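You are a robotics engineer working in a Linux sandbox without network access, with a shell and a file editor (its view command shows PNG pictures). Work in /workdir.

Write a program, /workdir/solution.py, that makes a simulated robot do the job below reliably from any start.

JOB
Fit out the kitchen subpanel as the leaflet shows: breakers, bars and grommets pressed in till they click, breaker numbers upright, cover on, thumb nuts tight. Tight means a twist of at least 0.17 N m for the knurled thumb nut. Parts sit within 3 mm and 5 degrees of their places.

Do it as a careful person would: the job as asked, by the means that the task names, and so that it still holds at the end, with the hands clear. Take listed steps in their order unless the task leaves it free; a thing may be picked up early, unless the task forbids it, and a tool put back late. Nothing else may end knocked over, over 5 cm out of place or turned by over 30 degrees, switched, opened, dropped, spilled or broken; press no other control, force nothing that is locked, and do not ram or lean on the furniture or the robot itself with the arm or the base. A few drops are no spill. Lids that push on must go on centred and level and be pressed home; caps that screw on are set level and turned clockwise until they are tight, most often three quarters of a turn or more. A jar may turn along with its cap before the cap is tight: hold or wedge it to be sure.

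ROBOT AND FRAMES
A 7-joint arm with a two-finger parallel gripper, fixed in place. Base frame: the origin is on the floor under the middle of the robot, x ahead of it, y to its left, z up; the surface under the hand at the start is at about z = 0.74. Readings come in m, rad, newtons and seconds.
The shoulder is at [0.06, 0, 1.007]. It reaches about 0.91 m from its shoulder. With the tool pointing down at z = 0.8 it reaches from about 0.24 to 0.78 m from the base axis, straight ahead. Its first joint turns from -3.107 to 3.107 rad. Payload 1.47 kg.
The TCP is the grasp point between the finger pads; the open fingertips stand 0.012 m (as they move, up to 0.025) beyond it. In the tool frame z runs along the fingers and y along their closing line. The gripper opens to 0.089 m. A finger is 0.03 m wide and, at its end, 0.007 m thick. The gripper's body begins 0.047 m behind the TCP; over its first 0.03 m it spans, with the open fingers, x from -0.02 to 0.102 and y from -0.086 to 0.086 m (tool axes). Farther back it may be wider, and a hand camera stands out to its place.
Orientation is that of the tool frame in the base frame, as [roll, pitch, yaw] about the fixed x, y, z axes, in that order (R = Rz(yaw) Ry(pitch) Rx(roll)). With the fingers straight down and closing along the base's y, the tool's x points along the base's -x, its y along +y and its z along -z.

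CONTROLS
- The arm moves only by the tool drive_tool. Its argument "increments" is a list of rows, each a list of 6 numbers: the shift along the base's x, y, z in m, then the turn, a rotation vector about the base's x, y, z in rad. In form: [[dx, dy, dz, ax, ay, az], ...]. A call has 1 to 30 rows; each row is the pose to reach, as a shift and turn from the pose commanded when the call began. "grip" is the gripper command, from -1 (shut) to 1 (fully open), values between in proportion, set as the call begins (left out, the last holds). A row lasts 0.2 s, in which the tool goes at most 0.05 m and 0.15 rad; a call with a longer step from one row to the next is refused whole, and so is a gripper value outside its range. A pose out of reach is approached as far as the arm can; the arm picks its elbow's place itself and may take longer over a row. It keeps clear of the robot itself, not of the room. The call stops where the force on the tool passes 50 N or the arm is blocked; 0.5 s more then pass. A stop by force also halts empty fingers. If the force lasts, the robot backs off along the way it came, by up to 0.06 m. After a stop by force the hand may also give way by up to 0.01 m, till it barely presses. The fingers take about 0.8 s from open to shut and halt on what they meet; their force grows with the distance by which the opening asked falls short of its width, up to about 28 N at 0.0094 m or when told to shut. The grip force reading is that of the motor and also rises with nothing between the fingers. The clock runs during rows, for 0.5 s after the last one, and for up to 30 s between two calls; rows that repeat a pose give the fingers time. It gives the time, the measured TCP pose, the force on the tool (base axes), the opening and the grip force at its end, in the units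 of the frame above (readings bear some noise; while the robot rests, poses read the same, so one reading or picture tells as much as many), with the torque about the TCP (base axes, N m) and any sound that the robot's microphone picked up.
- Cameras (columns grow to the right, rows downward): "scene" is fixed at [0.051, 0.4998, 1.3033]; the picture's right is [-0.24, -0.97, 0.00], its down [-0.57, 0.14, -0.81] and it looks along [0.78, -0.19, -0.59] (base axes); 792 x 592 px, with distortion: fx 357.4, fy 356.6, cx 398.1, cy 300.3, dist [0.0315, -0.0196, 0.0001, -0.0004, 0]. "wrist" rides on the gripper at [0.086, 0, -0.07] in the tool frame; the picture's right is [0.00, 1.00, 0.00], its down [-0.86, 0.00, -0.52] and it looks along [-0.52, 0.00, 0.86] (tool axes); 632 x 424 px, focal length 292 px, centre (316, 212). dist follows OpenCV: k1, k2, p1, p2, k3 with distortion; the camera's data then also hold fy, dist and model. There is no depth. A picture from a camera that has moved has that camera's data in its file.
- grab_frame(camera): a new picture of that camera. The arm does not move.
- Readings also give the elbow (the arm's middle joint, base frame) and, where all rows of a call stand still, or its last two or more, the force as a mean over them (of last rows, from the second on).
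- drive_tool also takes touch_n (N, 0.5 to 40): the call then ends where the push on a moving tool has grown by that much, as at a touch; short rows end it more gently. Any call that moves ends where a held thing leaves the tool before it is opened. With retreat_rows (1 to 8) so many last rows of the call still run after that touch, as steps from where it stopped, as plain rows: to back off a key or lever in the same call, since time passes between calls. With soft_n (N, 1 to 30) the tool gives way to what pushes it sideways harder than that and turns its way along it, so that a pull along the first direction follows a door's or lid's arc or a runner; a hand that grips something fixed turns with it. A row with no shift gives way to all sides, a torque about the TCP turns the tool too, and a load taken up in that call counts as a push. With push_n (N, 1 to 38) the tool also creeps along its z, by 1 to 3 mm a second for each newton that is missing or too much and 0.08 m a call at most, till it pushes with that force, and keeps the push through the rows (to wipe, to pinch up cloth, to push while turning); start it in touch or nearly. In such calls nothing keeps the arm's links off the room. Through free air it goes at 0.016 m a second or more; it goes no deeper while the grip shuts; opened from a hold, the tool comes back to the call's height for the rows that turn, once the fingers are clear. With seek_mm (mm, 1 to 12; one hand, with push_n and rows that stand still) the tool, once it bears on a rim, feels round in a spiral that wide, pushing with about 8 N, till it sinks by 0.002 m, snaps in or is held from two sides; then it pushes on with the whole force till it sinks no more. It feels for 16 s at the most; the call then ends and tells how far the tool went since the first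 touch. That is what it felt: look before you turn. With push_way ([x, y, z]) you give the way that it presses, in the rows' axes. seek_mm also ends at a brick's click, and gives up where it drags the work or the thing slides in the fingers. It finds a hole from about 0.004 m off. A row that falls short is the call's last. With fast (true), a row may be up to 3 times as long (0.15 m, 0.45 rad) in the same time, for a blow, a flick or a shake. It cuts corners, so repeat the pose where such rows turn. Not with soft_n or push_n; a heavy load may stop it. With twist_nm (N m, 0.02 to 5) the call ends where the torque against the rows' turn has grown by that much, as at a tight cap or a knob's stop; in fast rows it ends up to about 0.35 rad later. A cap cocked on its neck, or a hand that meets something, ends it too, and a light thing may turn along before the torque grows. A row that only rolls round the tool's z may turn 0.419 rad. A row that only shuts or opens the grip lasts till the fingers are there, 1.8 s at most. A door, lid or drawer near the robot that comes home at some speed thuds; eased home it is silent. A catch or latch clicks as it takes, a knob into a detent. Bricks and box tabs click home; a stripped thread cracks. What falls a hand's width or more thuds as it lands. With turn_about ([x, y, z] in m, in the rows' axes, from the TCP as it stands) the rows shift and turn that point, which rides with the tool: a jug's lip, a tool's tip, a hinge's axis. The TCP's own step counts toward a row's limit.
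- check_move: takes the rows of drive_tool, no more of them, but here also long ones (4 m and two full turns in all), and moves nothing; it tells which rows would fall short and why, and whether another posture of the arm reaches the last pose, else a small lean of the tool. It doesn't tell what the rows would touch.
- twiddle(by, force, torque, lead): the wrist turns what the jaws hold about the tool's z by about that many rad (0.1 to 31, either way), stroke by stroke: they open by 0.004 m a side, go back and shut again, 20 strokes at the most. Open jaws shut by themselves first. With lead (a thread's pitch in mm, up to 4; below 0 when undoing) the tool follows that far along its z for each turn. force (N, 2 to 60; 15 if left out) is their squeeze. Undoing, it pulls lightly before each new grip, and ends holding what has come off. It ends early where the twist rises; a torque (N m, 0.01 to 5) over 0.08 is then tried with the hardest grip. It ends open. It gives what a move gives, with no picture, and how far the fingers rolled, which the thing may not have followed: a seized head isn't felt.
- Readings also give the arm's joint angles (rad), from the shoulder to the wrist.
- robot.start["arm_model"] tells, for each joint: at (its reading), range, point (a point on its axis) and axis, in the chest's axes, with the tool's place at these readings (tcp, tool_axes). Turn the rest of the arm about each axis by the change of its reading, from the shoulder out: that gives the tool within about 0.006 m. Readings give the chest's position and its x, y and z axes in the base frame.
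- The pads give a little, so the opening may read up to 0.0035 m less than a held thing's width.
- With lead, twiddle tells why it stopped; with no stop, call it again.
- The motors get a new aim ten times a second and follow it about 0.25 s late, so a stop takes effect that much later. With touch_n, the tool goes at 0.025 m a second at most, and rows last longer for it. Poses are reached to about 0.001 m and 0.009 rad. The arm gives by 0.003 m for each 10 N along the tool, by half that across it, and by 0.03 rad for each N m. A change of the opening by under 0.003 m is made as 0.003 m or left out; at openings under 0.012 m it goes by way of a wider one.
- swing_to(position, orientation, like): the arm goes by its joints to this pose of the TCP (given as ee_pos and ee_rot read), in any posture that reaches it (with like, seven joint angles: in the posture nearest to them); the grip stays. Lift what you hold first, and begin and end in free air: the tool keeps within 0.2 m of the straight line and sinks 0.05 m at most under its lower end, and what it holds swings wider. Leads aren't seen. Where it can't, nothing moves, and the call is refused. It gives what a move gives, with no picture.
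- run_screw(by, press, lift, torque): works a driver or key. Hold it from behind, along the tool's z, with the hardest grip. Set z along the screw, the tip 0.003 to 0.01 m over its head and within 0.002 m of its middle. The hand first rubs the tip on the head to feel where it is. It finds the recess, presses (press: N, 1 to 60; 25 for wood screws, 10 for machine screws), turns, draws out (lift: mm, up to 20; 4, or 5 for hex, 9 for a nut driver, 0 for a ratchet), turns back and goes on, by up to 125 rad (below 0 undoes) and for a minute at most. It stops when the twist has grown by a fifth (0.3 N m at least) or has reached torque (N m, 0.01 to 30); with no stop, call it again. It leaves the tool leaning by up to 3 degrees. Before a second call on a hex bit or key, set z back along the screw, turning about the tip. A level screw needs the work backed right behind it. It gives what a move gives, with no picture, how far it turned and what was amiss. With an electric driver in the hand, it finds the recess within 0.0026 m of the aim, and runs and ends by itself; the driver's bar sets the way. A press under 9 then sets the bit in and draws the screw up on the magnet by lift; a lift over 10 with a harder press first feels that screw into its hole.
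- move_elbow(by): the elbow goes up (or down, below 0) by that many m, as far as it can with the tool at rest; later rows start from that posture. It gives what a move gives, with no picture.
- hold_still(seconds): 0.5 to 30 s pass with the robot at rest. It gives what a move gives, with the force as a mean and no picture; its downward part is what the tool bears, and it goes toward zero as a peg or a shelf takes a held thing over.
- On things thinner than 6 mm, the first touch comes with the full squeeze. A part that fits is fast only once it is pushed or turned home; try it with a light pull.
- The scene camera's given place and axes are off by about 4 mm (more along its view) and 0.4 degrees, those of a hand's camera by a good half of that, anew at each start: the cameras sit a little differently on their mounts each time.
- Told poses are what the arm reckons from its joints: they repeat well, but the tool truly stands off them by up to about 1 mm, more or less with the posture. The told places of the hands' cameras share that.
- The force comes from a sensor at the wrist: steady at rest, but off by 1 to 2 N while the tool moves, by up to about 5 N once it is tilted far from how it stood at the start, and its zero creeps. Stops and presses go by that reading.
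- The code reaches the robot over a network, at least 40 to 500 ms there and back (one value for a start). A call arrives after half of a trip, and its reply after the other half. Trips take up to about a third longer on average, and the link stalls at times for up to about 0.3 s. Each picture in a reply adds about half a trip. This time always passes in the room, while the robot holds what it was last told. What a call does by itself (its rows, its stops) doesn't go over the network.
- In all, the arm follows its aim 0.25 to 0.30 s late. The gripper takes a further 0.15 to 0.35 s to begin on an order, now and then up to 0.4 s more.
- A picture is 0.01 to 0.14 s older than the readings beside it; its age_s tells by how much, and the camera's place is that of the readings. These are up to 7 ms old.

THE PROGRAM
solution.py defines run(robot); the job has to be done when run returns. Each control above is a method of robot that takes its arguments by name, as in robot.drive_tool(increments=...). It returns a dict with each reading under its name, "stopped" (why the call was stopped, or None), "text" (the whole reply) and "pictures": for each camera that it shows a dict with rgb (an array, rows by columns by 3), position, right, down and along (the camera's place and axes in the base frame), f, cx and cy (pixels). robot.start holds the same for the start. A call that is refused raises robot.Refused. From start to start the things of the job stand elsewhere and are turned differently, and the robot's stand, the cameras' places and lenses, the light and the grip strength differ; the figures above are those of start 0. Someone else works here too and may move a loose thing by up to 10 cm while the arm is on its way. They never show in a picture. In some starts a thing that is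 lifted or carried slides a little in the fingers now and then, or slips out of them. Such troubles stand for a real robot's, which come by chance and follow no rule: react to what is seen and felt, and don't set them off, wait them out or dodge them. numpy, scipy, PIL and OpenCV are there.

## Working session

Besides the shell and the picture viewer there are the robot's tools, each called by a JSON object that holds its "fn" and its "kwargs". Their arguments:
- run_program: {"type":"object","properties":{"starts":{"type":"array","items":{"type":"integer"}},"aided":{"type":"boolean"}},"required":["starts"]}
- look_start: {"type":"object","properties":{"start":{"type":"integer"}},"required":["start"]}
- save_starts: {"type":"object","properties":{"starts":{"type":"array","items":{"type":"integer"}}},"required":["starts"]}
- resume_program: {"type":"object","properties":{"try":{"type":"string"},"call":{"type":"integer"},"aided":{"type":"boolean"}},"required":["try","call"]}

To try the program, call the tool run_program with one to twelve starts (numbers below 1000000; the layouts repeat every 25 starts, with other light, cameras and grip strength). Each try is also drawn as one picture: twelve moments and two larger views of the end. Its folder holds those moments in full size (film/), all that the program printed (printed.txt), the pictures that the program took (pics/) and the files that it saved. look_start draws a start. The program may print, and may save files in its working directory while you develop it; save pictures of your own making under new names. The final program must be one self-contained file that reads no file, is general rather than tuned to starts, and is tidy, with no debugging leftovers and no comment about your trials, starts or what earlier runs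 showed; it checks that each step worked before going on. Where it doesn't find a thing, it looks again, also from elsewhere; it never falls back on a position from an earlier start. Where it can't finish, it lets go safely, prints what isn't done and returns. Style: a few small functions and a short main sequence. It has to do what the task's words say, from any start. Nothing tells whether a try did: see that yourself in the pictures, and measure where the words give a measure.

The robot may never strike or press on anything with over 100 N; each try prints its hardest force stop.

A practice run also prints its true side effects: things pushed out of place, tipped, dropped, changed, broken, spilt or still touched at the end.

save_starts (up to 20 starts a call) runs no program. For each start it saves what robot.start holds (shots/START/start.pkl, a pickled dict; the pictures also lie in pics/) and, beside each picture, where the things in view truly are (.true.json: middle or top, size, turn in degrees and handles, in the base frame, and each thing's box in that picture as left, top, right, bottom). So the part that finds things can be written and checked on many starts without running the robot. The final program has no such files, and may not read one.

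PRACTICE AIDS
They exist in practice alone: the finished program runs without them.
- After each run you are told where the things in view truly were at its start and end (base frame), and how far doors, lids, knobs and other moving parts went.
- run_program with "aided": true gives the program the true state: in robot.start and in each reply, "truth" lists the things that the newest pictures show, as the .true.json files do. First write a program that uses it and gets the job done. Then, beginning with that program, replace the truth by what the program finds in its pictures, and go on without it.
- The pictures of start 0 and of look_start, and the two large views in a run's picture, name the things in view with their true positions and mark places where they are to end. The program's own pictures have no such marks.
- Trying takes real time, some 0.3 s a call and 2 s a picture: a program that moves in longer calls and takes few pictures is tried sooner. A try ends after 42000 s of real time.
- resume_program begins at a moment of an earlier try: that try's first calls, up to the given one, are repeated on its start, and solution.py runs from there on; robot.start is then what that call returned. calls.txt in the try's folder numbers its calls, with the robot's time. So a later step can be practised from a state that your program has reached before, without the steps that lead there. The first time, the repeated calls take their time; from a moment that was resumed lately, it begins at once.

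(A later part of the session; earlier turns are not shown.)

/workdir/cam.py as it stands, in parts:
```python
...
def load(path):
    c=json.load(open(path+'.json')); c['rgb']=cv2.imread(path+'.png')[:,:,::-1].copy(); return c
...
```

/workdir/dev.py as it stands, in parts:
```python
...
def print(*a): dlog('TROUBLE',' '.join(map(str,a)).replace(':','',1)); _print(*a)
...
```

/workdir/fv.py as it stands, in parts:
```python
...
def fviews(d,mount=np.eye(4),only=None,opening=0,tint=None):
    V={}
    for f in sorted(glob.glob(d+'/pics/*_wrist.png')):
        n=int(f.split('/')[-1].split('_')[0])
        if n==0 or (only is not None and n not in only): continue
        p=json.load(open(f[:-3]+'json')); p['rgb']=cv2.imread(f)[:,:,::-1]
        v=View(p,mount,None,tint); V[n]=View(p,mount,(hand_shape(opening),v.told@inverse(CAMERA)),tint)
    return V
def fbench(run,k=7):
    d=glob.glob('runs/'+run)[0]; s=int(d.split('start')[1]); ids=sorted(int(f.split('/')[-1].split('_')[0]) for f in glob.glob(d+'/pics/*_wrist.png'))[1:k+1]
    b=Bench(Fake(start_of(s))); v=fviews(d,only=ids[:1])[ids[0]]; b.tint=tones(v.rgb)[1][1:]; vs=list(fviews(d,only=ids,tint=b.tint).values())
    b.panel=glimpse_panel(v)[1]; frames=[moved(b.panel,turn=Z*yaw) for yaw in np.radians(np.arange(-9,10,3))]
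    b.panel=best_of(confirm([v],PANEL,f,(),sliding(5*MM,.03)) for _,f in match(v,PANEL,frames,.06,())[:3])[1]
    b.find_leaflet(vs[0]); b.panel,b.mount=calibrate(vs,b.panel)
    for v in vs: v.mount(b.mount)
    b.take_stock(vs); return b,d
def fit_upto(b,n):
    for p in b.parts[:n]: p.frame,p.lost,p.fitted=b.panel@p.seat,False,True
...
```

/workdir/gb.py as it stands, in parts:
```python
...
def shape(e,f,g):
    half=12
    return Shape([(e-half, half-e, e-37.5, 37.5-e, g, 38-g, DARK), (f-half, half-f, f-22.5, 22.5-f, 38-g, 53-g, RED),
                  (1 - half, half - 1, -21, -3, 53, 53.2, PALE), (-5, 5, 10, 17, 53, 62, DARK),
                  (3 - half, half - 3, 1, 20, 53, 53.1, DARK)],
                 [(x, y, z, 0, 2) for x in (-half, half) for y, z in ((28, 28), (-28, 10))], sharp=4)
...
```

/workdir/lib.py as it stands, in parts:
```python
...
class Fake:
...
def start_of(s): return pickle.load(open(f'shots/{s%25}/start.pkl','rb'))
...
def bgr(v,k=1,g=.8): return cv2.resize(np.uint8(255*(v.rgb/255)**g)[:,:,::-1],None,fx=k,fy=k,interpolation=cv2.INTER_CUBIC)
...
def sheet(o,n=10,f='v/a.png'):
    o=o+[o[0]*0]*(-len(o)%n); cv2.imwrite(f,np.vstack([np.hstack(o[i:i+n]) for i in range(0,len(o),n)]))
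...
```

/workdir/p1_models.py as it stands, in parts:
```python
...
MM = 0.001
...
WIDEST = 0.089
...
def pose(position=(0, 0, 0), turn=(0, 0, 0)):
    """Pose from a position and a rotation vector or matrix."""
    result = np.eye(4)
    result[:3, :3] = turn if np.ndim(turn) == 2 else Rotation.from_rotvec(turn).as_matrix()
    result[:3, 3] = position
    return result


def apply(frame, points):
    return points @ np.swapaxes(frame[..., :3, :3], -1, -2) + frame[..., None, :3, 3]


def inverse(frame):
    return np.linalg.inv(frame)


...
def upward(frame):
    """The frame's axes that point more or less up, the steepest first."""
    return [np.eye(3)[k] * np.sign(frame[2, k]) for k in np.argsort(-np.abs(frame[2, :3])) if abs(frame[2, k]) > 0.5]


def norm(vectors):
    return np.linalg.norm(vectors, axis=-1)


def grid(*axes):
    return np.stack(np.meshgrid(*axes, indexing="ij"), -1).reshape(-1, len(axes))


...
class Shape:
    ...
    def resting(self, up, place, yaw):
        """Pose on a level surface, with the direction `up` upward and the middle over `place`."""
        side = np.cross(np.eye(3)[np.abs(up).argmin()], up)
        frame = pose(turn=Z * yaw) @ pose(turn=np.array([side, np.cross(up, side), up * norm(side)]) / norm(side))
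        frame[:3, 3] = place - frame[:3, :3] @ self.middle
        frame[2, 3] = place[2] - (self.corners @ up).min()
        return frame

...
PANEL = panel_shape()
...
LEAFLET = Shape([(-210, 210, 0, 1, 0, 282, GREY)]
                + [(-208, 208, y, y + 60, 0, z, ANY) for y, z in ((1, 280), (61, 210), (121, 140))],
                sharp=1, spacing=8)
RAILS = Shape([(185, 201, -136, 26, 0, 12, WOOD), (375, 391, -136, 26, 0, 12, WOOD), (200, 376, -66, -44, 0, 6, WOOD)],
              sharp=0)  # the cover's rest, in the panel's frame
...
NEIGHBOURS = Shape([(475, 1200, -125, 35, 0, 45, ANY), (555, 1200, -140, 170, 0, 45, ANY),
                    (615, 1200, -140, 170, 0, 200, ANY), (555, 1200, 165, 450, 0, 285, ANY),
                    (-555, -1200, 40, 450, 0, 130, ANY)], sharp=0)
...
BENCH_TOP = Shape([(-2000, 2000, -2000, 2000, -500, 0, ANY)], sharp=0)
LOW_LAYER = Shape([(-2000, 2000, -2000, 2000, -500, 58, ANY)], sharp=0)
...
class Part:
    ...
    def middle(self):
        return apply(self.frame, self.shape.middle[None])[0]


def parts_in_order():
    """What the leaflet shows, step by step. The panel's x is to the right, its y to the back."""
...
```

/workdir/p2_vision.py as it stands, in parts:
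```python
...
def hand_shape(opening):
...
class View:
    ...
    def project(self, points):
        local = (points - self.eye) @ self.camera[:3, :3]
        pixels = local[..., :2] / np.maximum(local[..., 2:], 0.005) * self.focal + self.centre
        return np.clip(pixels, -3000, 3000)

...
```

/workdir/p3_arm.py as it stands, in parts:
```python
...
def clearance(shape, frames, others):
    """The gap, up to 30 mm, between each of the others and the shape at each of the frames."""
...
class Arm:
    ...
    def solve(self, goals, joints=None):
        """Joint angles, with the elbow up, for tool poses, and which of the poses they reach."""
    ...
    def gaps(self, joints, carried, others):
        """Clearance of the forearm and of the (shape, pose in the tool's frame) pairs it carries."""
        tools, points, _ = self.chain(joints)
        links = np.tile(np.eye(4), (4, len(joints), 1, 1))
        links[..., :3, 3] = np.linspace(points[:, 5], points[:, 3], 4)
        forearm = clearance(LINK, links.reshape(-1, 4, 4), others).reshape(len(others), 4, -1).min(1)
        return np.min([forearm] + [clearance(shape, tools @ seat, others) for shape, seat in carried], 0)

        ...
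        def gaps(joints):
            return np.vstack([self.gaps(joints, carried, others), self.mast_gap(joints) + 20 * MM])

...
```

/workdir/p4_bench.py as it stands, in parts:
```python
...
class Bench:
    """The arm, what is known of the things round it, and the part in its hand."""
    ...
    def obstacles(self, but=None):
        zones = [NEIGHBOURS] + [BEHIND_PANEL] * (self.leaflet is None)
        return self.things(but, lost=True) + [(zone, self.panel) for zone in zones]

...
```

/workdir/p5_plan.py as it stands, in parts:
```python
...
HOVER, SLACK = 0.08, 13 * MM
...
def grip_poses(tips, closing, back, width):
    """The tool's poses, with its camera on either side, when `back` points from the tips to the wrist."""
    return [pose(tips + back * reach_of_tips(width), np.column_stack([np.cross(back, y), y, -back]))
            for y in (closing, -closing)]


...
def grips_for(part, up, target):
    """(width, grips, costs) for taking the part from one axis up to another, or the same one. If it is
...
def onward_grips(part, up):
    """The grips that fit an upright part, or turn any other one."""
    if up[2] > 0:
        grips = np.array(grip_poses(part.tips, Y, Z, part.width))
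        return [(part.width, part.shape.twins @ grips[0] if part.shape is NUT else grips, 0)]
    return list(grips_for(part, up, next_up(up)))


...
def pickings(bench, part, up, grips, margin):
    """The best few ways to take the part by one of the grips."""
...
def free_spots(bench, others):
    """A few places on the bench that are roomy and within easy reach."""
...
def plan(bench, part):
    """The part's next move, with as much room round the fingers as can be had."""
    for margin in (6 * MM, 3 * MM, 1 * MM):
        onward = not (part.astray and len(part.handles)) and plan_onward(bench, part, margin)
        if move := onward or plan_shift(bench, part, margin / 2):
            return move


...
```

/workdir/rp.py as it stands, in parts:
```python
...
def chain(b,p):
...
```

```bash
cd /workdir && export OMP_NUM_THREADS=1 OPENBLAS_NUM_THREADS=1 && cat > t21.py <<'EOF'
from fv import *
b,d=fbench('018_start106'); fit_upto(b,10); pickle.dump((b.panel,b.mount,b.leaflet,[p.frame for p in b.parts]),open('v/s106.pkl','wb'))
p=b.parts[10]; others=b.obstacles(p); print([ (s is LEAFLET, s is NEIGHBOURS) for s,_ in others][:4])
rows=[]
for width,poses,extra in grips_for(p,Z,Z):
    tools=p.frame@poses; wider=width+SLACK
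    g=[clearance(hand_shape(o),pose(h*Z)@tools,others).min(0) for o,h in ((wider,0),(wider,.045),(WIDEST,HOVER))]
    low,r=b.arm.solve(tools); j,r2=b.arm.solve(pose(HOVER*Z)@tools,low); fa=b.arm.gaps(low,[],others+[(LOW_LAYER,b.panel)]).min(0)
    for k in range(len(tools)):
        back=-(inverse(b.panel)@tools[k])[:3,2]; x=(inverse(b.panel)@tools[k])[:3,0]
        if extra[k]<1.3: rows.append((round(np.degrees(np.arccos(back[2]))),round(np.degrees(np.arctan2(back[1],back[0]))),'camup' if x[2]>0 else 'camdn',[round(a[k]*1e3) for a in g],r[k],r2[k],round(fa[k]*1e3),low[k].round(2).tolist()))
for r in sorted(rows,key=lambda r:r[:3]):
    if r[4] or (r[3][0]>0 and -170<r[1]<-60): print(*r)
EOF
python3 t21.py | head -70
```

```text
[(False, False), (False, False), (True, False), (False, False)]
15 -168 camdn [18, 16, 18] False False 30 [1.36, 1.29, -0.15, 0.6, -0.09, 1.24, -1.23]
15 -168 camdn [25, 23, 25] False False 30 [1.37, 1.29, -0.15, 0.59, -0.09, 1.24, -1.22]
15 -168 camdn [11, 9, 11] False False 30 [1.36, 1.29, -0.15, 0.6, -0.09, 1.23, -1.23]
15 -168 camdn [20, 18, 20] False False 30 [1.37, 1.29, -0.15, 0.59, -0.09, 1.24, -1.22]
15 -153 camdn [11, 11, 10] False False 30 [1.38, 1.27, -0.19, 0.65, -0.08, 1.14, -1.48]
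15 -153 camdn [4, 4, 3] False False 30 [1.37, 1.27, -0.19, 0.65, -0.08, 1.14, -1.49]
15 -153 camdn [17, 15, 17] False False 30 [1.39, 1.27, -0.19, 0.64, -0.08, 1.15, -1.47]
15 -153 camdn [12, 12, 12] False False 30 [1.38, 1.27, -0.19, 0.65, -0.08, 1.14, -1.47]
15 -138 camdn [6, 6, 5] False False 30 [1.35, 1.44, -0.16, 0.33, -0.09, 1.25, -1.74]
15 -138 camdn [1, 1, -2] False False 30 [1.34, 1.43, -0.19, 0.36, -0.06, 1.22, -1.75]
15 -138 camdn [11, 10, 9] False False 30 [1.35, 1.46, -0.15, 0.3, -0.1, 1.27, -1.73]
15 -138 camdn [8, 8, 7] False False 30 [1.35, 1.45, -0.16, 0.32, -0.09, 1.26, -1.74]
15 -123 camdn [1, 1, -4] False False 30 [1.33, 1.53, -0.13, 0.19, -0.1, 1.26, -2.0]
30 -168 camdn [29, 29, 29] False False 30 [1.47, 1.34, -0.28, 0.55, -0.18, 1.34, -1.16]
30 -153 camdn [24, 24, 18] False False 30 [1.51, 1.31, -0.37, 0.65, -0.15, 1.17, -1.38]
30 -138 camdn [15, 13, 9] False False 30 [1.42, 1.55, -0.29, 0.19, -0.22, 1.29, -1.63]
30 -123 camdn [3, 3, 0] False False 30 [1.4, 1.55, -0.21, 0.22, -0.29, 1.17, -1.86]
30 -123 camup [3, 3, 0] False False 30 [1.4, 1.55, -0.21, 0.21, -0.29, 1.17, 1.28]
30 -123 camup [5, 5, 4] False False 30 [1.41, 1.52, -0.2, 0.26, -0.3, 1.16, 1.29]
30 -108 camdn [-5, -5, -12] True True 30 [1.34, 1.32, -0.0, 0.64, -0.51, 0.89, -2.0]
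30 -108 camup [-5, -5, -12] True True 30 [1.34, 1.33, -0.0, 0.63, -0.51, 0.89, 1.14]
30 -108 camup [-8, -8, -14] True True 30 [1.34, 1.42, -0.0, 0.47, -0.48, 0.96, 1.09]
30 -108 camup [-4, -4, -10] True True 30 [1.35, 1.29, -0.0, 0.69, -0.52, 0.87, 1.15]
30 -93 camdn [-10, -10, -19] True True 30 [1.3, 1.17, -0.01, 0.94, -0.46, 0.62, -2.25]
30 -93 camup [-10, -10, -19] True True 30 [1.3, 1.17, -0.01, 0.94, -0.46, 0.63, 0.89]
30 -93 camup [-11, -11, -25] True True 30 [1.3, 1.21, -0.01, 0.87, -0.44, 0.65, 0.86]
30 -93 camup [-10, -10, -16] True True 30 [1.31, 1.15, -0.01, 0.98, -0.47, 0.61, 0.9]
30 -78 camdn [-19, -19, -37] True True 30 [1.27, 1.12, -0.01, 1.08, -0.28, 0.46, -2.64]
30 -78 camup [-19, -19, -37] True True 30 [1.27, 1.12, -0.01, 1.07, -0.28, 0.46, 0.5]
30 -78 camup [-17, -17, -42] True True 30 [1.27, 1.15, -0.01, 1.01, -0.27, 0.49, 0.48]
30 -78 camup [-19, -19, -33] True True 30 [1.27, 1.1, -0.02, 1.11, -0.29, 0.44, 0.51]
30 -63 camup [-32, -27, -50] True True 30 [1.24, 1.1, 0.0, 1.12, 0.01, 0.4, -0.02]
30 -63 camup [-29, -26, -47] True True 30 [1.24, 1.14, 0.0, 1.05, 0.01, 0.43, -0.02]
30 -63 camup [-32, -29, -52] True True 30 [1.24, 1.09, 0.0, 1.15, 0.01, 0.38, -0.02]
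30 -48 camdn [-43, -41, -43] True True 30 [1.22, 1.12, 0.01, 1.07, 0.3, 0.47, 2.61]
30 -48 camup [-43, -41, -43] True True 30 [1.22, 1.12, 0.01, 1.07, 0.3, 0.47, -0.54]
30 -48 camup [-44, -37, -38] True True 30 [1.22, 1.16, 0.01, 1.0, 0.29, 0.5, -0.52]
30 -48 camup [-44, -42, -46] True True 30 [1.22, 1.1, 0.02, 1.1, 0.31, 0.45, -0.55]
30 -33 camdn [-57, -44, -44] True True 30 [1.18, 1.18, 0.01, 0.93, 0.47, 0.64, 2.23]
30 -33 camup [-57, -44, -44] True True 30 [1.18, 1.18, 0.01, 0.93, 0.47, 0.64, -0.92]
30 -33 camup [-58, -46, -38] True True 30 [1.19, 1.22, 0.01, 0.86, 0.45, 0.67, -0.89]
30 -33 camup [-56, -48, -48] True True 30 [1.18, 1.16, 0.01, 0.96, 0.48, 0.63, -0.93]
30 -18 camdn [-72, -58, -46] True True 29 [1.14, 1.35, 0.0, 0.58, 0.51, 0.93, 1.99]
30 -18 camup [-72, -58, -46] True True 30 [1.14, 1.35, 0.0, 0.58, 0.51, 0.93, -1.15]
30 -18 camup [-71, -57, -45] True True 30 [1.14, 1.32, 0.0, 0.65, 0.52, 0.9, -1.17]
42 -168 camup [23, 21, 22] False False 30 [1.55, 1.39, -0.39, 0.53, -0.25, 1.41, 2.01]
42 -153 camup [19, 19, 17] False False 30 [1.56, 1.4, -0.41, 0.54, -0.29, 1.28, 1.84]
42 -138 camup [18, 18, 11] False False 30 [1.49, 1.55, -0.36, 0.27, -0.37, 1.26, 1.63]
42 -123 camup [8, 7, 4] False False 30 [1.46, 1.49, -0.2, 0.39, -0.56, 1.07, 1.48]
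42 -108 camup [-3, -3, -7] True True 30 [1.37, 1.2, -0.01, 0.92, -0.89, 0.72, 1.49]
42 -93 camup [-9, -9, -16] True True 30 [1.31, 1.1, -0.04, 1.13, -0.93, 0.43, 1.35]
42 -33 camup [-55, -58, -55] True True 30 [1.18, 1.11, 0.03, 1.12, 0.94, 0.45, -1.37]
42 -18 camup [-68, -54, -56] True True 30 [1.12, 1.22, 0.01, 0.89, 0.88, 0.75, -1.5]
```

```bash
cd /workdir && export OMP_NUM_THREADS=1 OPENBLAS_NUM_THREADS=1 && cat > t22.py <<'EOF'
from fv import *
panel,mount,leaf,frames=pickle.load(open('v/s106.pkl','rb'))
V=fviews('runs/018_start106',mount,[17,463,466,469,472,14]); o=[]
for k,v in V.items():
    im=bgr(v,g=.7)
    for c in apply(leaf,LEAFLET.corners):
        for i,j in itertools.combinations(range(8),2):
            if bin(i^j).count('1')==1:
                P=np.linspace(c[i],c[j],60); P=P[((P-v.eye)@v.camera[:3,2])>.03]
                for q in v.project(P): cv2.circle(im,tuple(np.int32(q)),1,(0,255,0),-1)
    cv2.putText(im,str(k),(5,20),0,.6,(0,0,255),2); o.append(im)
sheet(o,3)
EOF
python3 t22.py; sed -i 's/if extra\[k\]<1.3:/if True:/; s/if r\[4\] or (r\[3\]\[0\]>0 and -170<r\[1\]<-60)/if r[0]>29 and -140<r[1]<-100/' t21.py; python3 t21.py
```

```text
[(False, False), (False, False), (True, False), (False, False)]
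30 -138 camdn [15, 13, 9] False False 30 [1.42, 1.55, -0.29, 0.19, -0.22, 1.29, -1.63]
30 -138 camdn [9, 9, 4] False False 30 [1.41, 1.55, -0.29, 0.19, -0.22, 1.28, -1.64]
30 -138 camdn [18, 16, 12] False False 30 [1.42, 1.55, -0.29, 0.19, -0.23, 1.29, -1.63]
30 -138 camdn [9, 9, 3] False False 30 [1.41, 1.55, -0.29, 0.19, -0.22, 1.28, -1.64]
30 -138 camup [-3, -3, -3] False False 30 [1.42, 1.55, -0.29, 0.19, -0.22, 1.29, 1.51]
30 -138 camup [-8, -8, -8] False False 30 [1.41, 1.55, -0.29, 0.19, -0.22, 1.28, 1.5]
30 -138 camup [0, 0, 0] False False 30 [1.42, 1.55, -0.29, 0.19, -0.22, 1.29, 1.52]
30 -138 camup [-9, -9, -9] False False 30 [1.41, 1.55, -0.29, 0.19, -0.22, 1.28, 1.5]
30 -123 camdn [3, 3, 0] False False 30 [1.4, 1.55, -0.21, 0.22, -0.29, 1.17, -1.86]
30 -123 camdn [-1, -1, -6] False False 30 [1.39, 1.55, -0.22, 0.21, -0.28, 1.17, -1.87]
30 -123 camdn [5, 5, 4] False False 30 [1.41, 1.52, -0.2, 0.26, -0.3, 1.16, -1.85]
30 -123 camup [3, 3, 0] False False 30 [1.4, 1.55, -0.21, 0.21, -0.29, 1.17, 1.28]
30 -123 camup [-1, -1, -6] False False 30 [1.39, 1.55, -0.22, 0.21, -0.28, 1.16, 1.27]
30 -123 camup [5, 5, 4] False False 30 [1.41, 1.52, -0.2, 0.26, -0.3, 1.16, 1.29]
30 -108 camdn [-5, -5, -12] True True 30 [1.34, 1.32, -0.0, 0.64, -0.51, 0.89, -2.0]
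30 -108 camdn [-8, -8, -14] True True 30 [1.34, 1.41, -0.0, 0.49, -0.48, 0.95, -2.05]
30 -108 camdn [-4, -4, -10] True True 30 [1.35, 1.29, -0.0, 0.7, -0.52, 0.87, -1.99]
30 -108 camdn [-8, -8, -14] True True 30 [1.34, 1.43, -0.0, 0.44, -0.48, 0.97, -2.06]
30 -108 camup [-5, -5, -12] True True 30 [1.34, 1.33, -0.0, 0.63, -0.51, 0.89, 1.14]
30 -108 camup [-8, -8, -14] True True 30 [1.34, 1.42, -0.0, 0.47, -0.48, 0.96, 1.09]
30 -108 camup [-4, -4, -10] True True 30 [1.35, 1.29, -0.0, 0.69, -0.52, 0.87, 1.15]
30 -108 camup [-8, -8, -14] True True 30 [1.34, 1.45, -0.01, 0.41, -0.47, 0.98, 1.07]
42 -138 camdn [21, 19, 11] False False 30 [1.49, 1.55, -0.36, 0.27, -0.37, 1.26, -1.51]
42 -138 camdn [15, 14, 6] False False 30 [1.48, 1.55, -0.36, 0.27, -0.37, 1.25, -1.52]
42 -138 camdn [16, 14, 6] False False 30 [1.48, 1.55, -0.36, 0.27, -0.37, 1.25, -1.52]
42 -138 camup [18, 18, 11] False False 30 [1.49, 1.55, -0.36, 0.27, -0.37, 1.26, 1.63]
42 -138 camup [13, 13, 6] False False 30 [1.48, 1.55, -0.36, 0.27, -0.37, 1.25, 1.62]
42 -138 camup [13, 13, 6] False False 30 [1.48, 1.55, -0.36, 0.27, -0.37, 1.25, 1.62]
42 -123 camdn [8, 7, 4] False False 30 [1.46, 1.49, -0.2, 0.39, -0.57, 1.07, -1.66]
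42 -123 camup [8, 7, 4] False False 30 [1.46, 1.49, -0.2, 0.39, -0.56, 1.07, 1.48]
42 -108 camdn [-3, -3, -7] True True 30 [1.37, 1.2, -0.01, 0.92, -0.89, 0.72, -1.65]
42 -108 camdn [-5, -5, -11] True True 30 [1.36, 1.23, -0.01, 0.88, -0.87, 0.73, -1.68]
42 -108 camdn [-5, -5, -11] True True 30 [1.36, 1.23, -0.01, 0.88, -0.87, 0.73, -1.67]
42 -108 camup [-3, -3, -7] True True 30 [1.37, 1.2, -0.01, 0.92, -0.89, 0.72, 1.49]
42 -108 camup [-5, -5, -11] True True 30 [1.36, 1.23, -0.01, 0.87, -0.87, 0.73, 1.47]
42 -108 camup [-5, -5, -11] True True 30 [1.36, 1.23, -0.01, 0.88, -0.87, 0.73, 1.47]
55 -138 camup [22, 22, 13] False False 30 [1.59, 1.48, -0.43, 0.5, -0.55, 1.19, 1.79]
55 -138 camup [16, 16, 8] False False 30 [1.58, 1.48, -0.43, 0.5, -0.54, 1.19, 1.79]
55 -138 camup [18, 18, 9] False False 30 [1.58, 1.48, -0.43, 0.5, -0.54, 1.19, 1.79]
55 -123 camup [13, 11, 5] False False 30 [1.48, 1.55, -0.07, 0.37, -0.97, 1.1, 1.69]
55 -108 camup [0, 0, 0] True True 30 [1.4, 1.19, -0.01, 1.02, -1.3, 0.73, 1.87]
55 -108 camup [-2, -2, -6] True True 30 [1.39, 1.21, -0.01, 0.98, -1.29, 0.73, 1.85]
55 -108 camup [-1, -1, -5] True True 30 [1.39, 1.2, -0.01, 0.99, -1.29, 0.73, 1.86]
```

View /workdir/v/a.png

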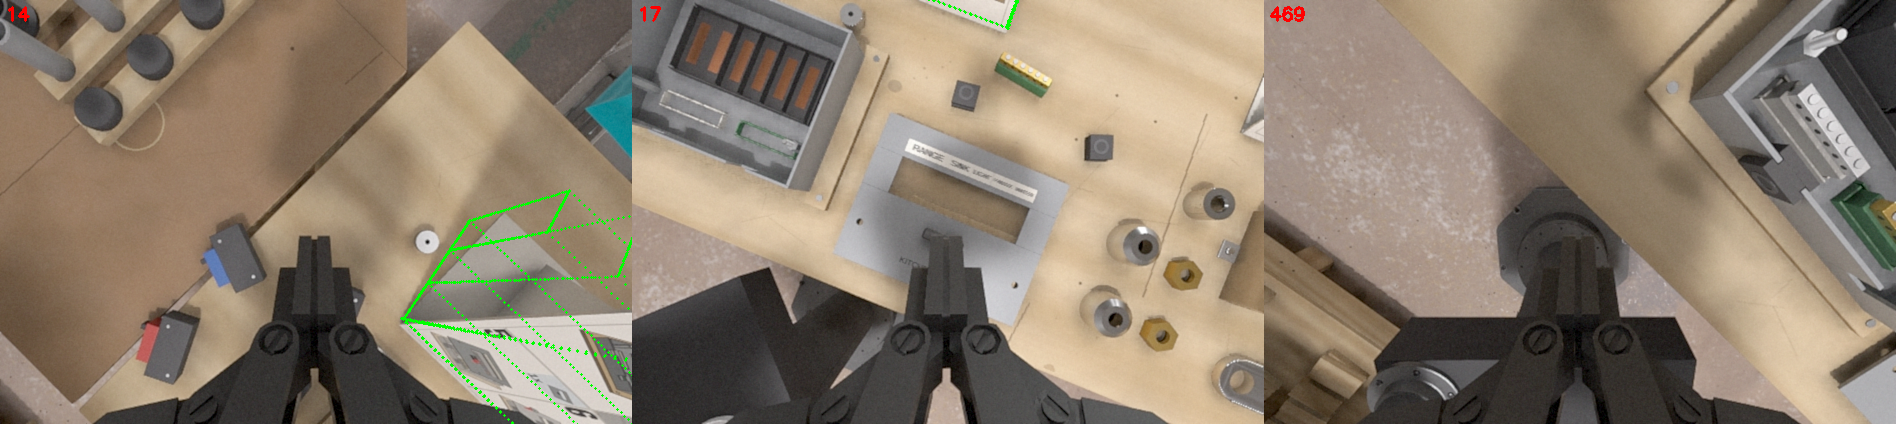

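```bash
cd /workdir && export OMP_NUM_THREADS=1 OPENBLAS_NUM_THREADS=1 && ls runs/018_start106/pics | grep png | tail -12 | tr '\n' ' '; echo; cat > t23.py <<'EOF'
from fv import *
b=Bench(Fake(start_of(106))); b.panel,b.mount,b.leaflet,F=pickle.load(open('v/s106.pkl','rb'))
for p,f in zip(b.parts,F): p.frame,p.lost=f,False
fit_upto(b,10); p=b.parts[10]; others=b.obstacles(p); print(b.arm.limits.round(2).tolist())
# general lean direction and independent roll
rows=[]
opts=grid(np.radians([20,30,40,50,60]),np.radians(np.arange(-135,-90,3)),np.radians([0,180]))
T=[]
for lean,dr,roll in opts:
    a=b.panel[:3,:3]@np.array([np.cos(dr),np.sin(dr),0]); back=np.cos(lean)*Z+np.sin(lean)*a; cl=np.cross(Z,a)
    tips=p.middle-10*MM*back; tips[2]=b.panel[2,3]+2.5*MM+15*MM*np.sin(lean)
    T.append(grip_poses(tips,cl,back,.027)[int(roll>1)])
T=np.array(T); low,r=b.arm.solve(T); g=[clearance(hand_shape(o),pose(h*Z)@T,others).min(0) for o,h in ((.04,0),(.04,.045),(WIDEST,HOVER))]
gl=clearance(hand_shape(.04),T,[(BENCH_TOP,b.panel)])[0]
for k in range(len(T)):
    if r[k] and g[0][k]>0 and gl[k]>0: print(np.degrees(opts[k]).round(),[round(a[k]*1e3,1) for a in g],low[k].round(2))
EOF
python3 t23.py; cat rp.py
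```

```text
485_wrist.png 496_wrist.png 499_wrist.png 505_wrist.png 513_wrist.png 516_wrist.png 519_wrist.png 523_wrist.png 526_wrist.png 529_wrist.png 532_wrist.png 536_wrist.png 
[[-1.8, 1.8], [-1.82, 1.86], [-2.85, 2.85], [0.15, 2.96], [-2.85, 2.85], [-1.46, 2.91], [-2.85, 2.85]]
[  40. -117.    0.] [np.float64(2.6), np.float64(2.6), np.float64(0.9)] [ 1.4   1.38 -0.01  0.58 -0.76  0.96  1.46]
[  40. -117.  180.] [np.float64(2.6), np.float64(2.6), np.float64(0.9)] [ 1.4   1.37 -0.01  0.59 -0.76  0.96 -1.68]
[  40. -114.    0.] [np.float64(0.6), np.float64(0.6), np.float64(-2.2)] [ 1.38  1.3  -0.01  0.73 -0.78  0.87  1.46]
[  40. -114.  180.] [np.float64(0.6), np.float64(0.6), np.float64(-2.2)] [ 1.38  1.3  -0.01  0.73 -0.79  0.87 -1.68]
[  50. -120.    0.] [np.float64(8.4), np.float64(7.1), np.float64(3.6)] [ 1.44  1.41 -0.01  0.58 -0.98  1.01  1.67]
[  50. -117.    0.] [np.float64(5.9), np.float64(5.7), np.float64(2.6)] [ 1.42  1.32 -0.01  0.74 -1.03  0.92  1.71]
[  50. -114.    0.] [np.float64(3.6), np.float64(3.6), np.float64(1.7)] [ 1.41  1.26 -0.01  0.85 -1.07  0.84  1.72]
[  50. -111.    0.] [np.float64(1.4), np.float64(1.4), np.float64(0.6)] [ 1.4   1.22 -0.01  0.93 -1.11  0.78  1.73]
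[  60. -120.    0.] [np.float64(11.7), np.float64(9.7), np.float64(4.8)] [ 1.47  1.42 -0.01  0.64 -1.21  1.04  1.86]
[  60. -117.    0.] [np.float64(9.0), np.float64(6.9), np.float64(3.7)] [ 1.46  1.33 -0.01  0.79 -1.27  0.96  1.91]
[  60. -114.    0.] [np.float64(6.3), np.float64(5.3), np.float64(2.7)] [ 1.44  1.28 -0.01  0.89 -1.33  0.89  1.94]
[  60. -111.    0.] [np.float64(3.8), np.float64(3.6), np.float64(1.9)] [ 1.43  1.23 -0.01  0.97 -1.38  0.83  1.97]
[  60. -108.    0.] [np.float64(1.4), np.float64(1.4), np.float64(1.2)] [ 1.41  1.19 -0.01  1.03 -1.44  0.77  2.  ]
# random placements: python3 rp.py seed n [mode]
from lib import *
S=pickle.load(open('v/states.pkl','rb'))
def case(seed,mode):
    rng=np.random.default_rng(seed); s=int(rng.integers(25)); panel,leaf,fr=S[s]; b=Bench(Fake(start_of(s))); b.panel,b.leaflet=panel,leaf
    i=int(rng.choice([0,0,1,2,3,5,6,7,8,10,11])); p=b.parts[i]
    for k,(q,f) in enumerate(zip(b.parts,fr)):
        q.frame=f; q.lost=f is None
        if k<i: q.frame,q.fitted,q.lost=panel@q.seat,True,False
    for _ in range(3000):
        ups=p.shape.rests if mode!='far' else ([Z] if i in(0,10,11) else [Z,X,-X,X,-X] if i<5 else [Z,Y,Y,Y] if i<7 else [Y])
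        place=b.on_table(rng.uniform(-.37,.45),rng.uniform(-.17,.29)); p.frame=p.shape.resting(ups[rng.integers(len(ups))],place,rng.uniform(0,7)); p.lost=False
        r=norm((place-b.arm.points[0])[:2]); g=clearance(p.shape,p.frame[None],b.obstacles(p)).min()
        if mode=='far' and .7<r<(.79 if i==0 else .85) and g>.015: return b,p,s
        if mode=='tight' and r<.8 and .001<g<.015: return b,p,s
        if mode=='any' and r<.8 and .001<g: return b,p,s
    return case(seed+99991,mode)
def chain(b,p):
    txt=''
    for k in range(8):
        m=plan(b,p)
        if m is None:
            r=plan_push(b,p)
            if r: txt+='P'; p.frame=moved(p.frame,r[2]*(1-.005/norm(r[2]))); continue
            try: m=plan_room(b,p); txt+='R'
            except Trouble: return txt+'!'
        txt+='F' if m.final else 's' if upward(m.goal)[0]@m.up>.5 else 't'
        m.part.frame=m.goal
        if m.final: return txt
    return txt+'!loop'
if __name__=='__main__':
    from collections import Counter
    C=Counter(); t=time.time(); mode=sys.argv[3]
    for seed in (range(int(sys.argv[1]),int(sys.argv[2])) if sys.argv[2]!='-' else map(int,sys.argv[1].split(','))):
        b,p,s=case(seed,mode); loc=inverse(b.panel); m=apply(loc,p.middle[None])[0]; r=norm((p.middle-b.arm.points[0])[:2]); up=upward(p.frame)[0]
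        g=clearance(p.shape,p.frame[None],b.obstacles(p))[:,0]; lf=apply(inverse(b.leaflet),p.middle[None])[0]
        txt=chain(b,p); C[txt]+=1
        if '!' in txt: print(seed,s,p.name,up.astype(int),(m[:2]*1e3).round(),f'r{r:.2f} gap{g.min()*1e3:.0f} to',g.argmin(),'lf',(lf[:2]*1e3).round(),txt,flush=True)
    print(C.most_common(),f'{time.time()-t:.0f}s')
```

```bash
cd /workdir && export OMP_NUM_THREADS=1 OPENBLAS_NUM_THREADS=1 && cat > t24.py <<'EOF'
from lib import *
S=pickle.load(open('v/states.pkl','rb')); im=np.full((1000,1800,3),255,np.uint8); k=1.6
px=lambda p:(int(850+p[0]*1e3*k),int(650-p[1]*1e3*k))
cols=[(90,90,90),(0,0,255),(255,0,0),(0,0,255),(0,200,200),(200,200,0),(0,160,0),(0,0,0),(0,0,0),(200,200,200),(255,0,255),(255,0,255)]
rows=[]
for s,(panel,leaf,fr) in sorted(S.items()):
    b=Bench(Fake(start_of(s))); b.panel,b.leaflet=panel,leaf; I=inverse(panel); sh=apply(I,b.arm.points[:1])[0]
    l=apply(I@leaf,np.array([[-.21,0,0],[.21,0,0],[.21,0,.282],[-.21,0,.282]])); l[2:,:2]+=l[2:,:2]-l[1::-1,:2]
    cv2.polylines(im,[np.array([px(p) for p in l])],True,(225,225,225))
    for i,(p,f) in enumerate(zip(b.parts,fr)):
        if f is None: print('none',s,p.name); continue
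        p.frame=f; m=apply(I,p.middle[None])[0]; r=norm((m-sh)[:2]); g=clearance(p.shape,f[None],[(LEAFLET,leaf)])[0,0]
        q=apply(I@leaf@pose(turn=.35*X),np.zeros((1,3)))[0]; lf=apply(inverse(leaf@pose(turn=.35*X)),p.middle[None])[0]
        cv2.circle(im,px(m),9 if r>.76 else 5,cols[i],-1); rows.append((round(r,3),s,p.name,(m[:2]*1e3).round().tolist(),(lf[:2]*1e3).round().tolist()))
    print(s,(sh[:2]*1e3).round(),end='; ')
cv2.rectangle(im,px((-.14,-.106)),px((.14,.106)),(0,0,0)); cv2.imwrite('v/a.png',im[:950,150:1700])
print()
for r in sorted(rows)[-22:]: print(*r)
EOF
python3 t24.py
```

```text
0 [ 155. -479.]; 1 [  48. -447.]; 2 [ 305. -430.]; 3 [ 148. -447.]; 4 [ 105. -529.]; 5 [  47. -447.]; 6 [ 147. -447.]; 7 [ 198. -497.]; none 8 right grommet
8 [ 155. -380.]; 9 [  47. -446.]; 10 [ 204. -480.]; 11 [ 197. -498.]; 12 [ 204. -431.]; 13 [ 163. -496.]; 14 [ 147. -447.]; 15 [  55. -379.]; 16 [ 205. -430.]; 17 [ 147. -447.]; 18 [ 197. -497.]; 19 [ 148. -447.]; 20 [ 156. -480.]; 21 [ 146. -497.]; none 22 green bar
22 [  47. -447.]; 23 [ 255. -379.]; 24 [ 204. -429.]; 
0.749 14 blue breaker [-347.0, 116.0] [-314.0, -99.0]
0.75 13 grey breaker [-233.0, 140.0] [-309.0, -39.0]
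0.751 10 grey breaker [-248.0, 120.0] [-240.0, -61.0]
0.754 11 left grommet [350.0, 241.0] [341.0, 71.0]
0.754 12 right nut [-278.0, 149.0] [-279.0, -34.0]
0.756 4 white bar [449.0, 145.0] [462.0, -59.0]
0.764 9 grey breaker [-290.0, 239.0] [-286.0, 78.0]
0.771 2 grey breaker [-268.0, 86.0] [-225.0, -99.0]
0.775 11 blue breaker [-357.0, 44.0] [-347.0, -184.0]
0.779 14 left red breaker [-294.0, 195.0] [-269.0, -15.0]
0.779 21 white bar [343.0, 257.0] [282.0, 64.0]
0.78 5 blue breaker [-349.0, 225.0] [-321.0, 34.0]
0.78 23 grey breaker [-292.0, 177.0] [-293.0, -18.0]
0.785 7 grey breaker [-361.0, 54.0] [-385.0, -114.0]
0.787 22 left nut [-299.0, 260.0] [-268.0, 85.0]
0.802 6 left nut [-208.0, 271.0] [-249.0, 95.0]
0.806 24 left red breaker [-293.0, 205.0] [-282.0, 50.0]
0.815 4 blue breaker [-316.0, 170.0] [-302.0, -15.0]
0.815 11 right nut [-259.0, 177.0] [-260.0, -43.0]
0.82 7 left red breaker [-281.0, 168.0] [-300.0, -3.0]
0.828 0 right nut [-263.0, 235.0] [-254.0, 1.0]
0.847 21 left nut [-247.0, 253.0] [-308.0, 59.0]
```

View /workdir/v/a.png

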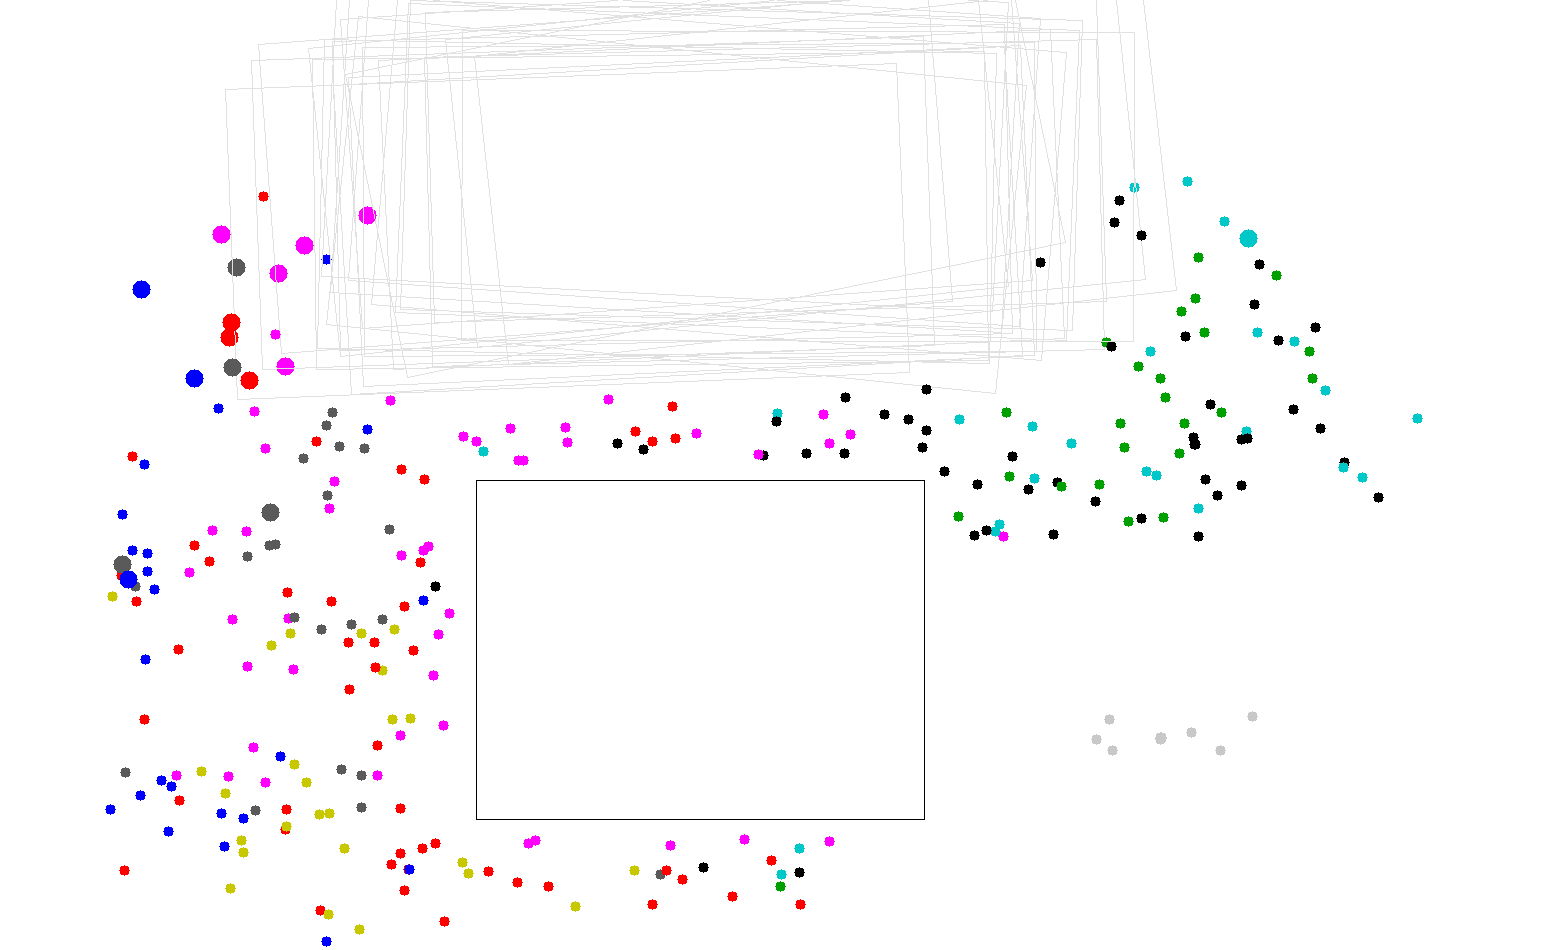

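```bash
cd /workdir && export OMP_NUM_THREADS=1 OPENBLAS_NUM_THREADS=1 && cat > rg.py <<'EOF'
# generator-like placements: rg.py a b rmin   (or  rg.py s1,s2 - rmin)
from rp import *
from collections import Counter
P={}
for s,(panel,leaf,fr) in S.items():
    for i,(q,f) in enumerate(zip(parts_in_order(),fr)):
        if f is not None: q.frame=f; P.setdefault(i,[]).append((apply(inverse(panel),q.middle[None])[0,:2],upward(f)[0]))
GR={0:[0,1,2,3],1:[0,1,2,3],2:[1,2,3],3:[0,1,2,3],4:[4],5:[5,6],6:[5,6],7:[7,8],8:[7,8],10:[10,11],11:[10,11]}
def gcase(seed,rmin):
    rng=np.random.default_rng(seed); n=0
    while True:
        n+=1; s=int(rng.integers(25)); panel,leaf,fr=S[s]; p2,l2,_=S[int(rng.integers(25))]; leaf=panel@inverse(p2)@l2
        i=int(rng.choice(list(GR))); pts=P[rng.choice(GR[i])]; xy=pts[rng.integers(len(pts))][0]+rng.normal(size=2)*.025
        place=apply(panel,np.r_[xy,0][None])[0]; r=norm(place[:2]-[.06,0])
        if not rmin<r<.86 or xy[0]<-.375 or xy[1]>.3 or xy[1]<-.19: continue
        b=Bench(Fake(start_of(s))); b.panel,b.leaflet=panel,leaf; p=b.parts[i]
        p.frame=p.shape.resting(P[i][rng.integers(len(P[i]))][1],place,rng.uniform(0,7)); p.lost=False
        if clearance(p.shape,p.frame[None],[(LEAFLET,leaf)]).min()<.022 or clearance(p.shape,p.frame[None],[(PANEL,panel),(RAILS,panel),(NEIGHBOURS,panel)]).min()<.004: continue
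        for k,(q,f) in enumerate(zip(b.parts,fr)):
            if k<i: q.frame,q.fitted,q.lost=panel@q.seat,True,False
            elif k>i:
                bad=f is None or clearance(q.shape,f[None],[(p.shape,p.frame),(LEAFLET,leaf)]).min()<.022
                q.frame,q.lost=(None,True) if bad else (f,False)
        return b,p,s,n
if __name__=='__main__':
    C=Counter(); t=time.time(); N=0
    for seed in (range(int(sys.argv[1]),int(sys.argv[2])) if sys.argv[2]!='-' else map(int,sys.argv[1].split(','))):
        b,p,s,n=gcase(seed,float(sys.argv[3])); N+=n; m=apply(inverse(b.panel),p.middle[None])[0]; r=norm((p.middle-b.arm.points[0])[:2]); up=upward(p.frame)[0]
        lf=apply(inverse(b.leaflet),p.middle[None])[0]; yaw=loc=np.degrees(np.arctan2(*(p.frame[1::-1,1]))-np.arctan2(p.middle[1],p.middle[0]-.06))
        txt=chain(b,p); C[txt]+=1
        if '!' in txt: print(seed,s,p.name,up.astype(int),(m[:2]*1e3).round(),f'r{r:.2f} yaw{(yaw+90)%180-90:.0f} lf',(lf[:2]*1e3).round(),txt,flush=True)
    print(C.most_common(),'draws',N,f'{time.time()-t:.0f}s')
EOF
(timeout 570 python3 rg.py 0 100 .74 > /tmp/a.txt 2>&1 & timeout 570 python3 rg.py 100 200 .74 > /tmp/b.txt 2>&1; wait); cat /tmp/a.txt /tmp/b.txt
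```

```text
8 20 left nut [0 0 1] [-253.  249.] r0.84 yaw-52 lf [-249.   78.] !
11 7 left red breaker [1 0 0] [-342.   35.] r0.76 yaw-64 lf [-305. -195.] ssssssss!loop
[('stF', 48), ('sF', 35), ('tF', 14), ('!', 1), ('ssssssss!loop', 1), ('PtF', 1)] draws 1343 89s
167 21 left nut [0 0 1] [-261.  241.] r0.84 yaw-39 lf [-245.   49.] !
[('stF', 48), ('sF', 34), ('tF', 16), ('PtF', 1), ('!', 1)] draws 1352 87s
```

```bash
cd /workdir && export OMP_NUM_THREADS=1 OPENBLAS_NUM_THREADS=1 && cat > t25.py <<'EOF'
from rg import *
b,p,s,n=gcase(11,.74); I=inverse(b.panel)
for q in b.parts:
    if q.frame is not None and not q.fitted: print(q.name,(apply(I,q.middle[None])[0]*1e3).round())
for k in range(3):
    m=plan(b,p); print(m.final,m.width,m.cost,(apply(I@m.goal,p.shape.middle[None])[0]*1e3).round(),upward(m.goal)[0],m.up)
    p.frame=m.goal
    print([len(pickings(b,p,m.up,onward_grips(p,m.up),mg*MM)) for mg in (6,3,1)],[(apply(I,x[None])[0]*1e3).round()[:2].tolist() for x in free_spots(b,b.obstacles(p))])
EOF
python3 t25.py; (timeout 500 python3 rg.py 1000 1200 .78 > /tmp/a.txt 2>&1 & timeout 500 python3 rg.py 1200 1400 .78 > /tmp/b.txt 2>&1; wait); cat /tmp/a.txt /tmp/b.txt
```

```text
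left red breaker [-342.   35.   12.]
blue breaker [-286. -105.   12.]
right red breaker [-182. -137.   12.]
yellow breaker [ -78. -160.   12.]
white bar [185.  74.   7.]
green bar [288. 169.   7.]
left grommet [403. 117.   8.]
right grommet [   2. -136.    8.]
cover [288. -55.  24.]
left nut [-254.  -12.    8.]
right nut [-170.   65.    8.]
False 0.075 1.3968420794501406 [280.  90.  12.] [1. 0. 0.] [1. 0. 0.]
[1, 2, 3] [[280.0, 90.0], [-200.0, -50.0], [340.0, 90.0], [180.0, 150.0], [-440.0, -90.0], [400.0, 70.0], [-180.0, 10.0], [420.0, 230.0]]
False 0.075 1.6351654663005533 [280.  90.  12.] [1. 0. 0.] [1. 0. 0.]
[1, 2, 3] [[280.0, 90.0], [-200.0, -50.0], [340.0, 90.0], [180.0, 150.0], [-440.0, -90.0], [400.0, 70.0], [-180.0, 10.0], [420.0, 230.0]]
False 0.075 1.6351654663005533 [280.  90.  12.] [1. 0. 0.] [1. 0. 0.]
[1, 2, 3] [[280.0, 90.0], [-200.0, -50.0], [340.0, 90.0], [180.0, 150.0], [-440.0, -90.0], [400.0, 70.0], [-180.0, 10.0], [420.0, 230.0]]
1038 22 right nut [0 0 1] [-256.  272.] r0.78 yaw3 lf [-250.   67.] !
1057 6 right nut [0 0 1] [-267.  245.] r0.81 yaw73 lf [-251.   53.] !
1091 8 right nut [0 0 1] [-274.  272.] r0.78 yaw-72 lf [-257.   78.] !
1172 24 left red breaker [1 0 0] [-298.  226.] r0.83 yaw79 lf [-268.   44.] !
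[('stF', 91), ('sF', 69), ('tF', 30), ('!', 4), ('PtF', 3), ('sstF', 2), ('PstF', 1)] draws 6186 195s
1201 4 blue breaker [1 0 0] [-292.  213.] r0.84 yaw28 lf [-289.   45.] !
1254 13 left nut [0 0 1] [-213.  256.] r0.84 yaw-5 lf [-254.   73.] !
1283 10 blue breaker [1 0 0] [-214.  247.] r0.84 yaw27 lf [-296.   69.] !
1312 0 right red breaker [1 0 0] [-323.  232.] r0.86 yaw-86 lf [-295.   35.] !
1339 12 right nut [0 0 1] [-255.  291.] r0.86 yaw19 lf [-247.   85.] !
[('sF', 88), ('stF', 69), ('tF', 30), ('!', 5), ('PsF', 3), ('PstF', 2), ('sstF', 2), ('PF', 1)] draws 5850 207s
```

```bash
cd /workdir && export OMP_NUM_THREADS=1 OPENBLAS_NUM_THREADS=1 && cat > t26.py <<'EOF'
from rg import *
for seed,rm in [(8,.74),(167,.74)]+[(s,.78) for s in (1038,1057,1091,1254,1339)]:
    b,p,s,n=gcase(seed,rm); others=b.obstacles(p)
    opts=grid(np.radians([30,42,50,55,62,70]),np.radians(np.arange(-160,-40,2.5)),[0,1]); T=[]
    for lean,dr,roll in opts:
        a=b.panel[:3,:3]@np.array([np.cos(dr),np.sin(dr),0]); back=np.cos(lean)*Z+np.sin(lean)*a; cl=np.cross(Z,a)
        tips=p.middle-6*MM*back; tips[2]=b.panel[2,3]+2.5*MM+15*MM*np.sin(lean); T.append(grip_poses(tips,cl,back,.027)[int(roll)])
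    T=np.array(T); low,r=b.arm.solve(T); G=np.array([clearance(hand_shape(o),pose(h*Z)@T,others).min(0) for o,h in ((.04,0),(.04,.045),(WIDEST,HOVER))])
    gl=clearance(hand_shape(.04),T,[(BENCH_TOP,b.panel)])[0]; fa=b.arm.gaps(low,[],others+[(LOW_LAYER,b.panel)]).min(0); ok=r&(gl>0)
    print(seed,end=' ')
    for lean in np.unique(opts[:,0]):
        m=np.flatnonzero(ok&(opts[:,0]==lean))
        if len(m): k=m[G[:2,m].min(0).argmax()]; print(f'{np.degrees(lean):.0f}/{np.degrees(opts[k,1]):.0f}:',(G[:,k]*1e3).round().astype(int),round(fa[k]*1e3),round(low[k,3],2),end=' | ')
    print()
EOF
python3 t26.py
```

```text
8 30/-82: [-25 -25 -31] 30 0.44 | 42/-100: [-16 -16 -13] 30 0.57 | 50/-105: [-12 -11 -10] 30 0.56 | 55/-108: [-9 -7 -9] 30 0.48 | 62/-108: [-7 -3 -8] 30 0.57 | 70/-108: [-6 -1 -7] 30 0.57 | 
167 30/-68: [-39 -30 -27] 30 0.45 | 42/-98: [-11  -7 -14] 30 0.48 | 50/-102: [-3  1 -7] 30 0.52 | 55/-105: [-1  5 -4] 30 0.45 | 62/-105: [ 0  8 -2] 30 0.57 | 70/-105: [0 8 0] 30 0.58 | 
1038 30/-125: [-2  4 -5] 30 0.59 | 42/-130: [ 6  9 -1] 30 0.58 | 50/-130: [11 13  0] 30 0.64 | 55/-130: [13 13  1] 30 0.65 | 62/-130: [14 14  3] 30 0.62 | 70/-130: [15 15  6] 30 0.5 | 
1057 30/-102: [-16  -4  -9] 30 0.55 | 42/-112: [-2  4 -6] 30 0.5 | 50/-115: [ 6  8 -2] 30 0.47 | 55/-115: [ 8 11 -1] 30 0.55 | 62/-115: [11 14  1] 30 0.57 | 70/-115: [12 14  3] 30 0.5 | 
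1091 30/-115: [-3 -3 -4] 30 0.55 | 42/-120: [5 3 2] 30 0.51 | 50/-120: [8 6 3] 30 0.6 | 55/-120: [10  8  4] 30 0.6 | 62/-120: [12 11  5] 30 0.56 | 70/-118: [12 11  5] 30 0.68 | 
1254 30/-78: [-24 -24 -29] 30 0.41 | 42/-100: [-11 -11  -8] 30 0.57 | 50/-105: [-7 -7 -5] 30 0.58 | 55/-108: [-4 -2 -4] 30 0.54 | 62/-108: [-2  2 -3] 30 0.62 | 70/-110: [ 1  7 -1] 25 0.36 | 
1339 42/-85: [-24 -24 -25] 30 0.52 | 50/-92: [-20 -20 -15] 30 0.53 | 55/-95: [-18 -18 -14] 30 0.53 | 62/-98: [-15 -15 -13] 30 0.49 | 70/-98: [-15 -14 -12] 30 0.54 | 
```

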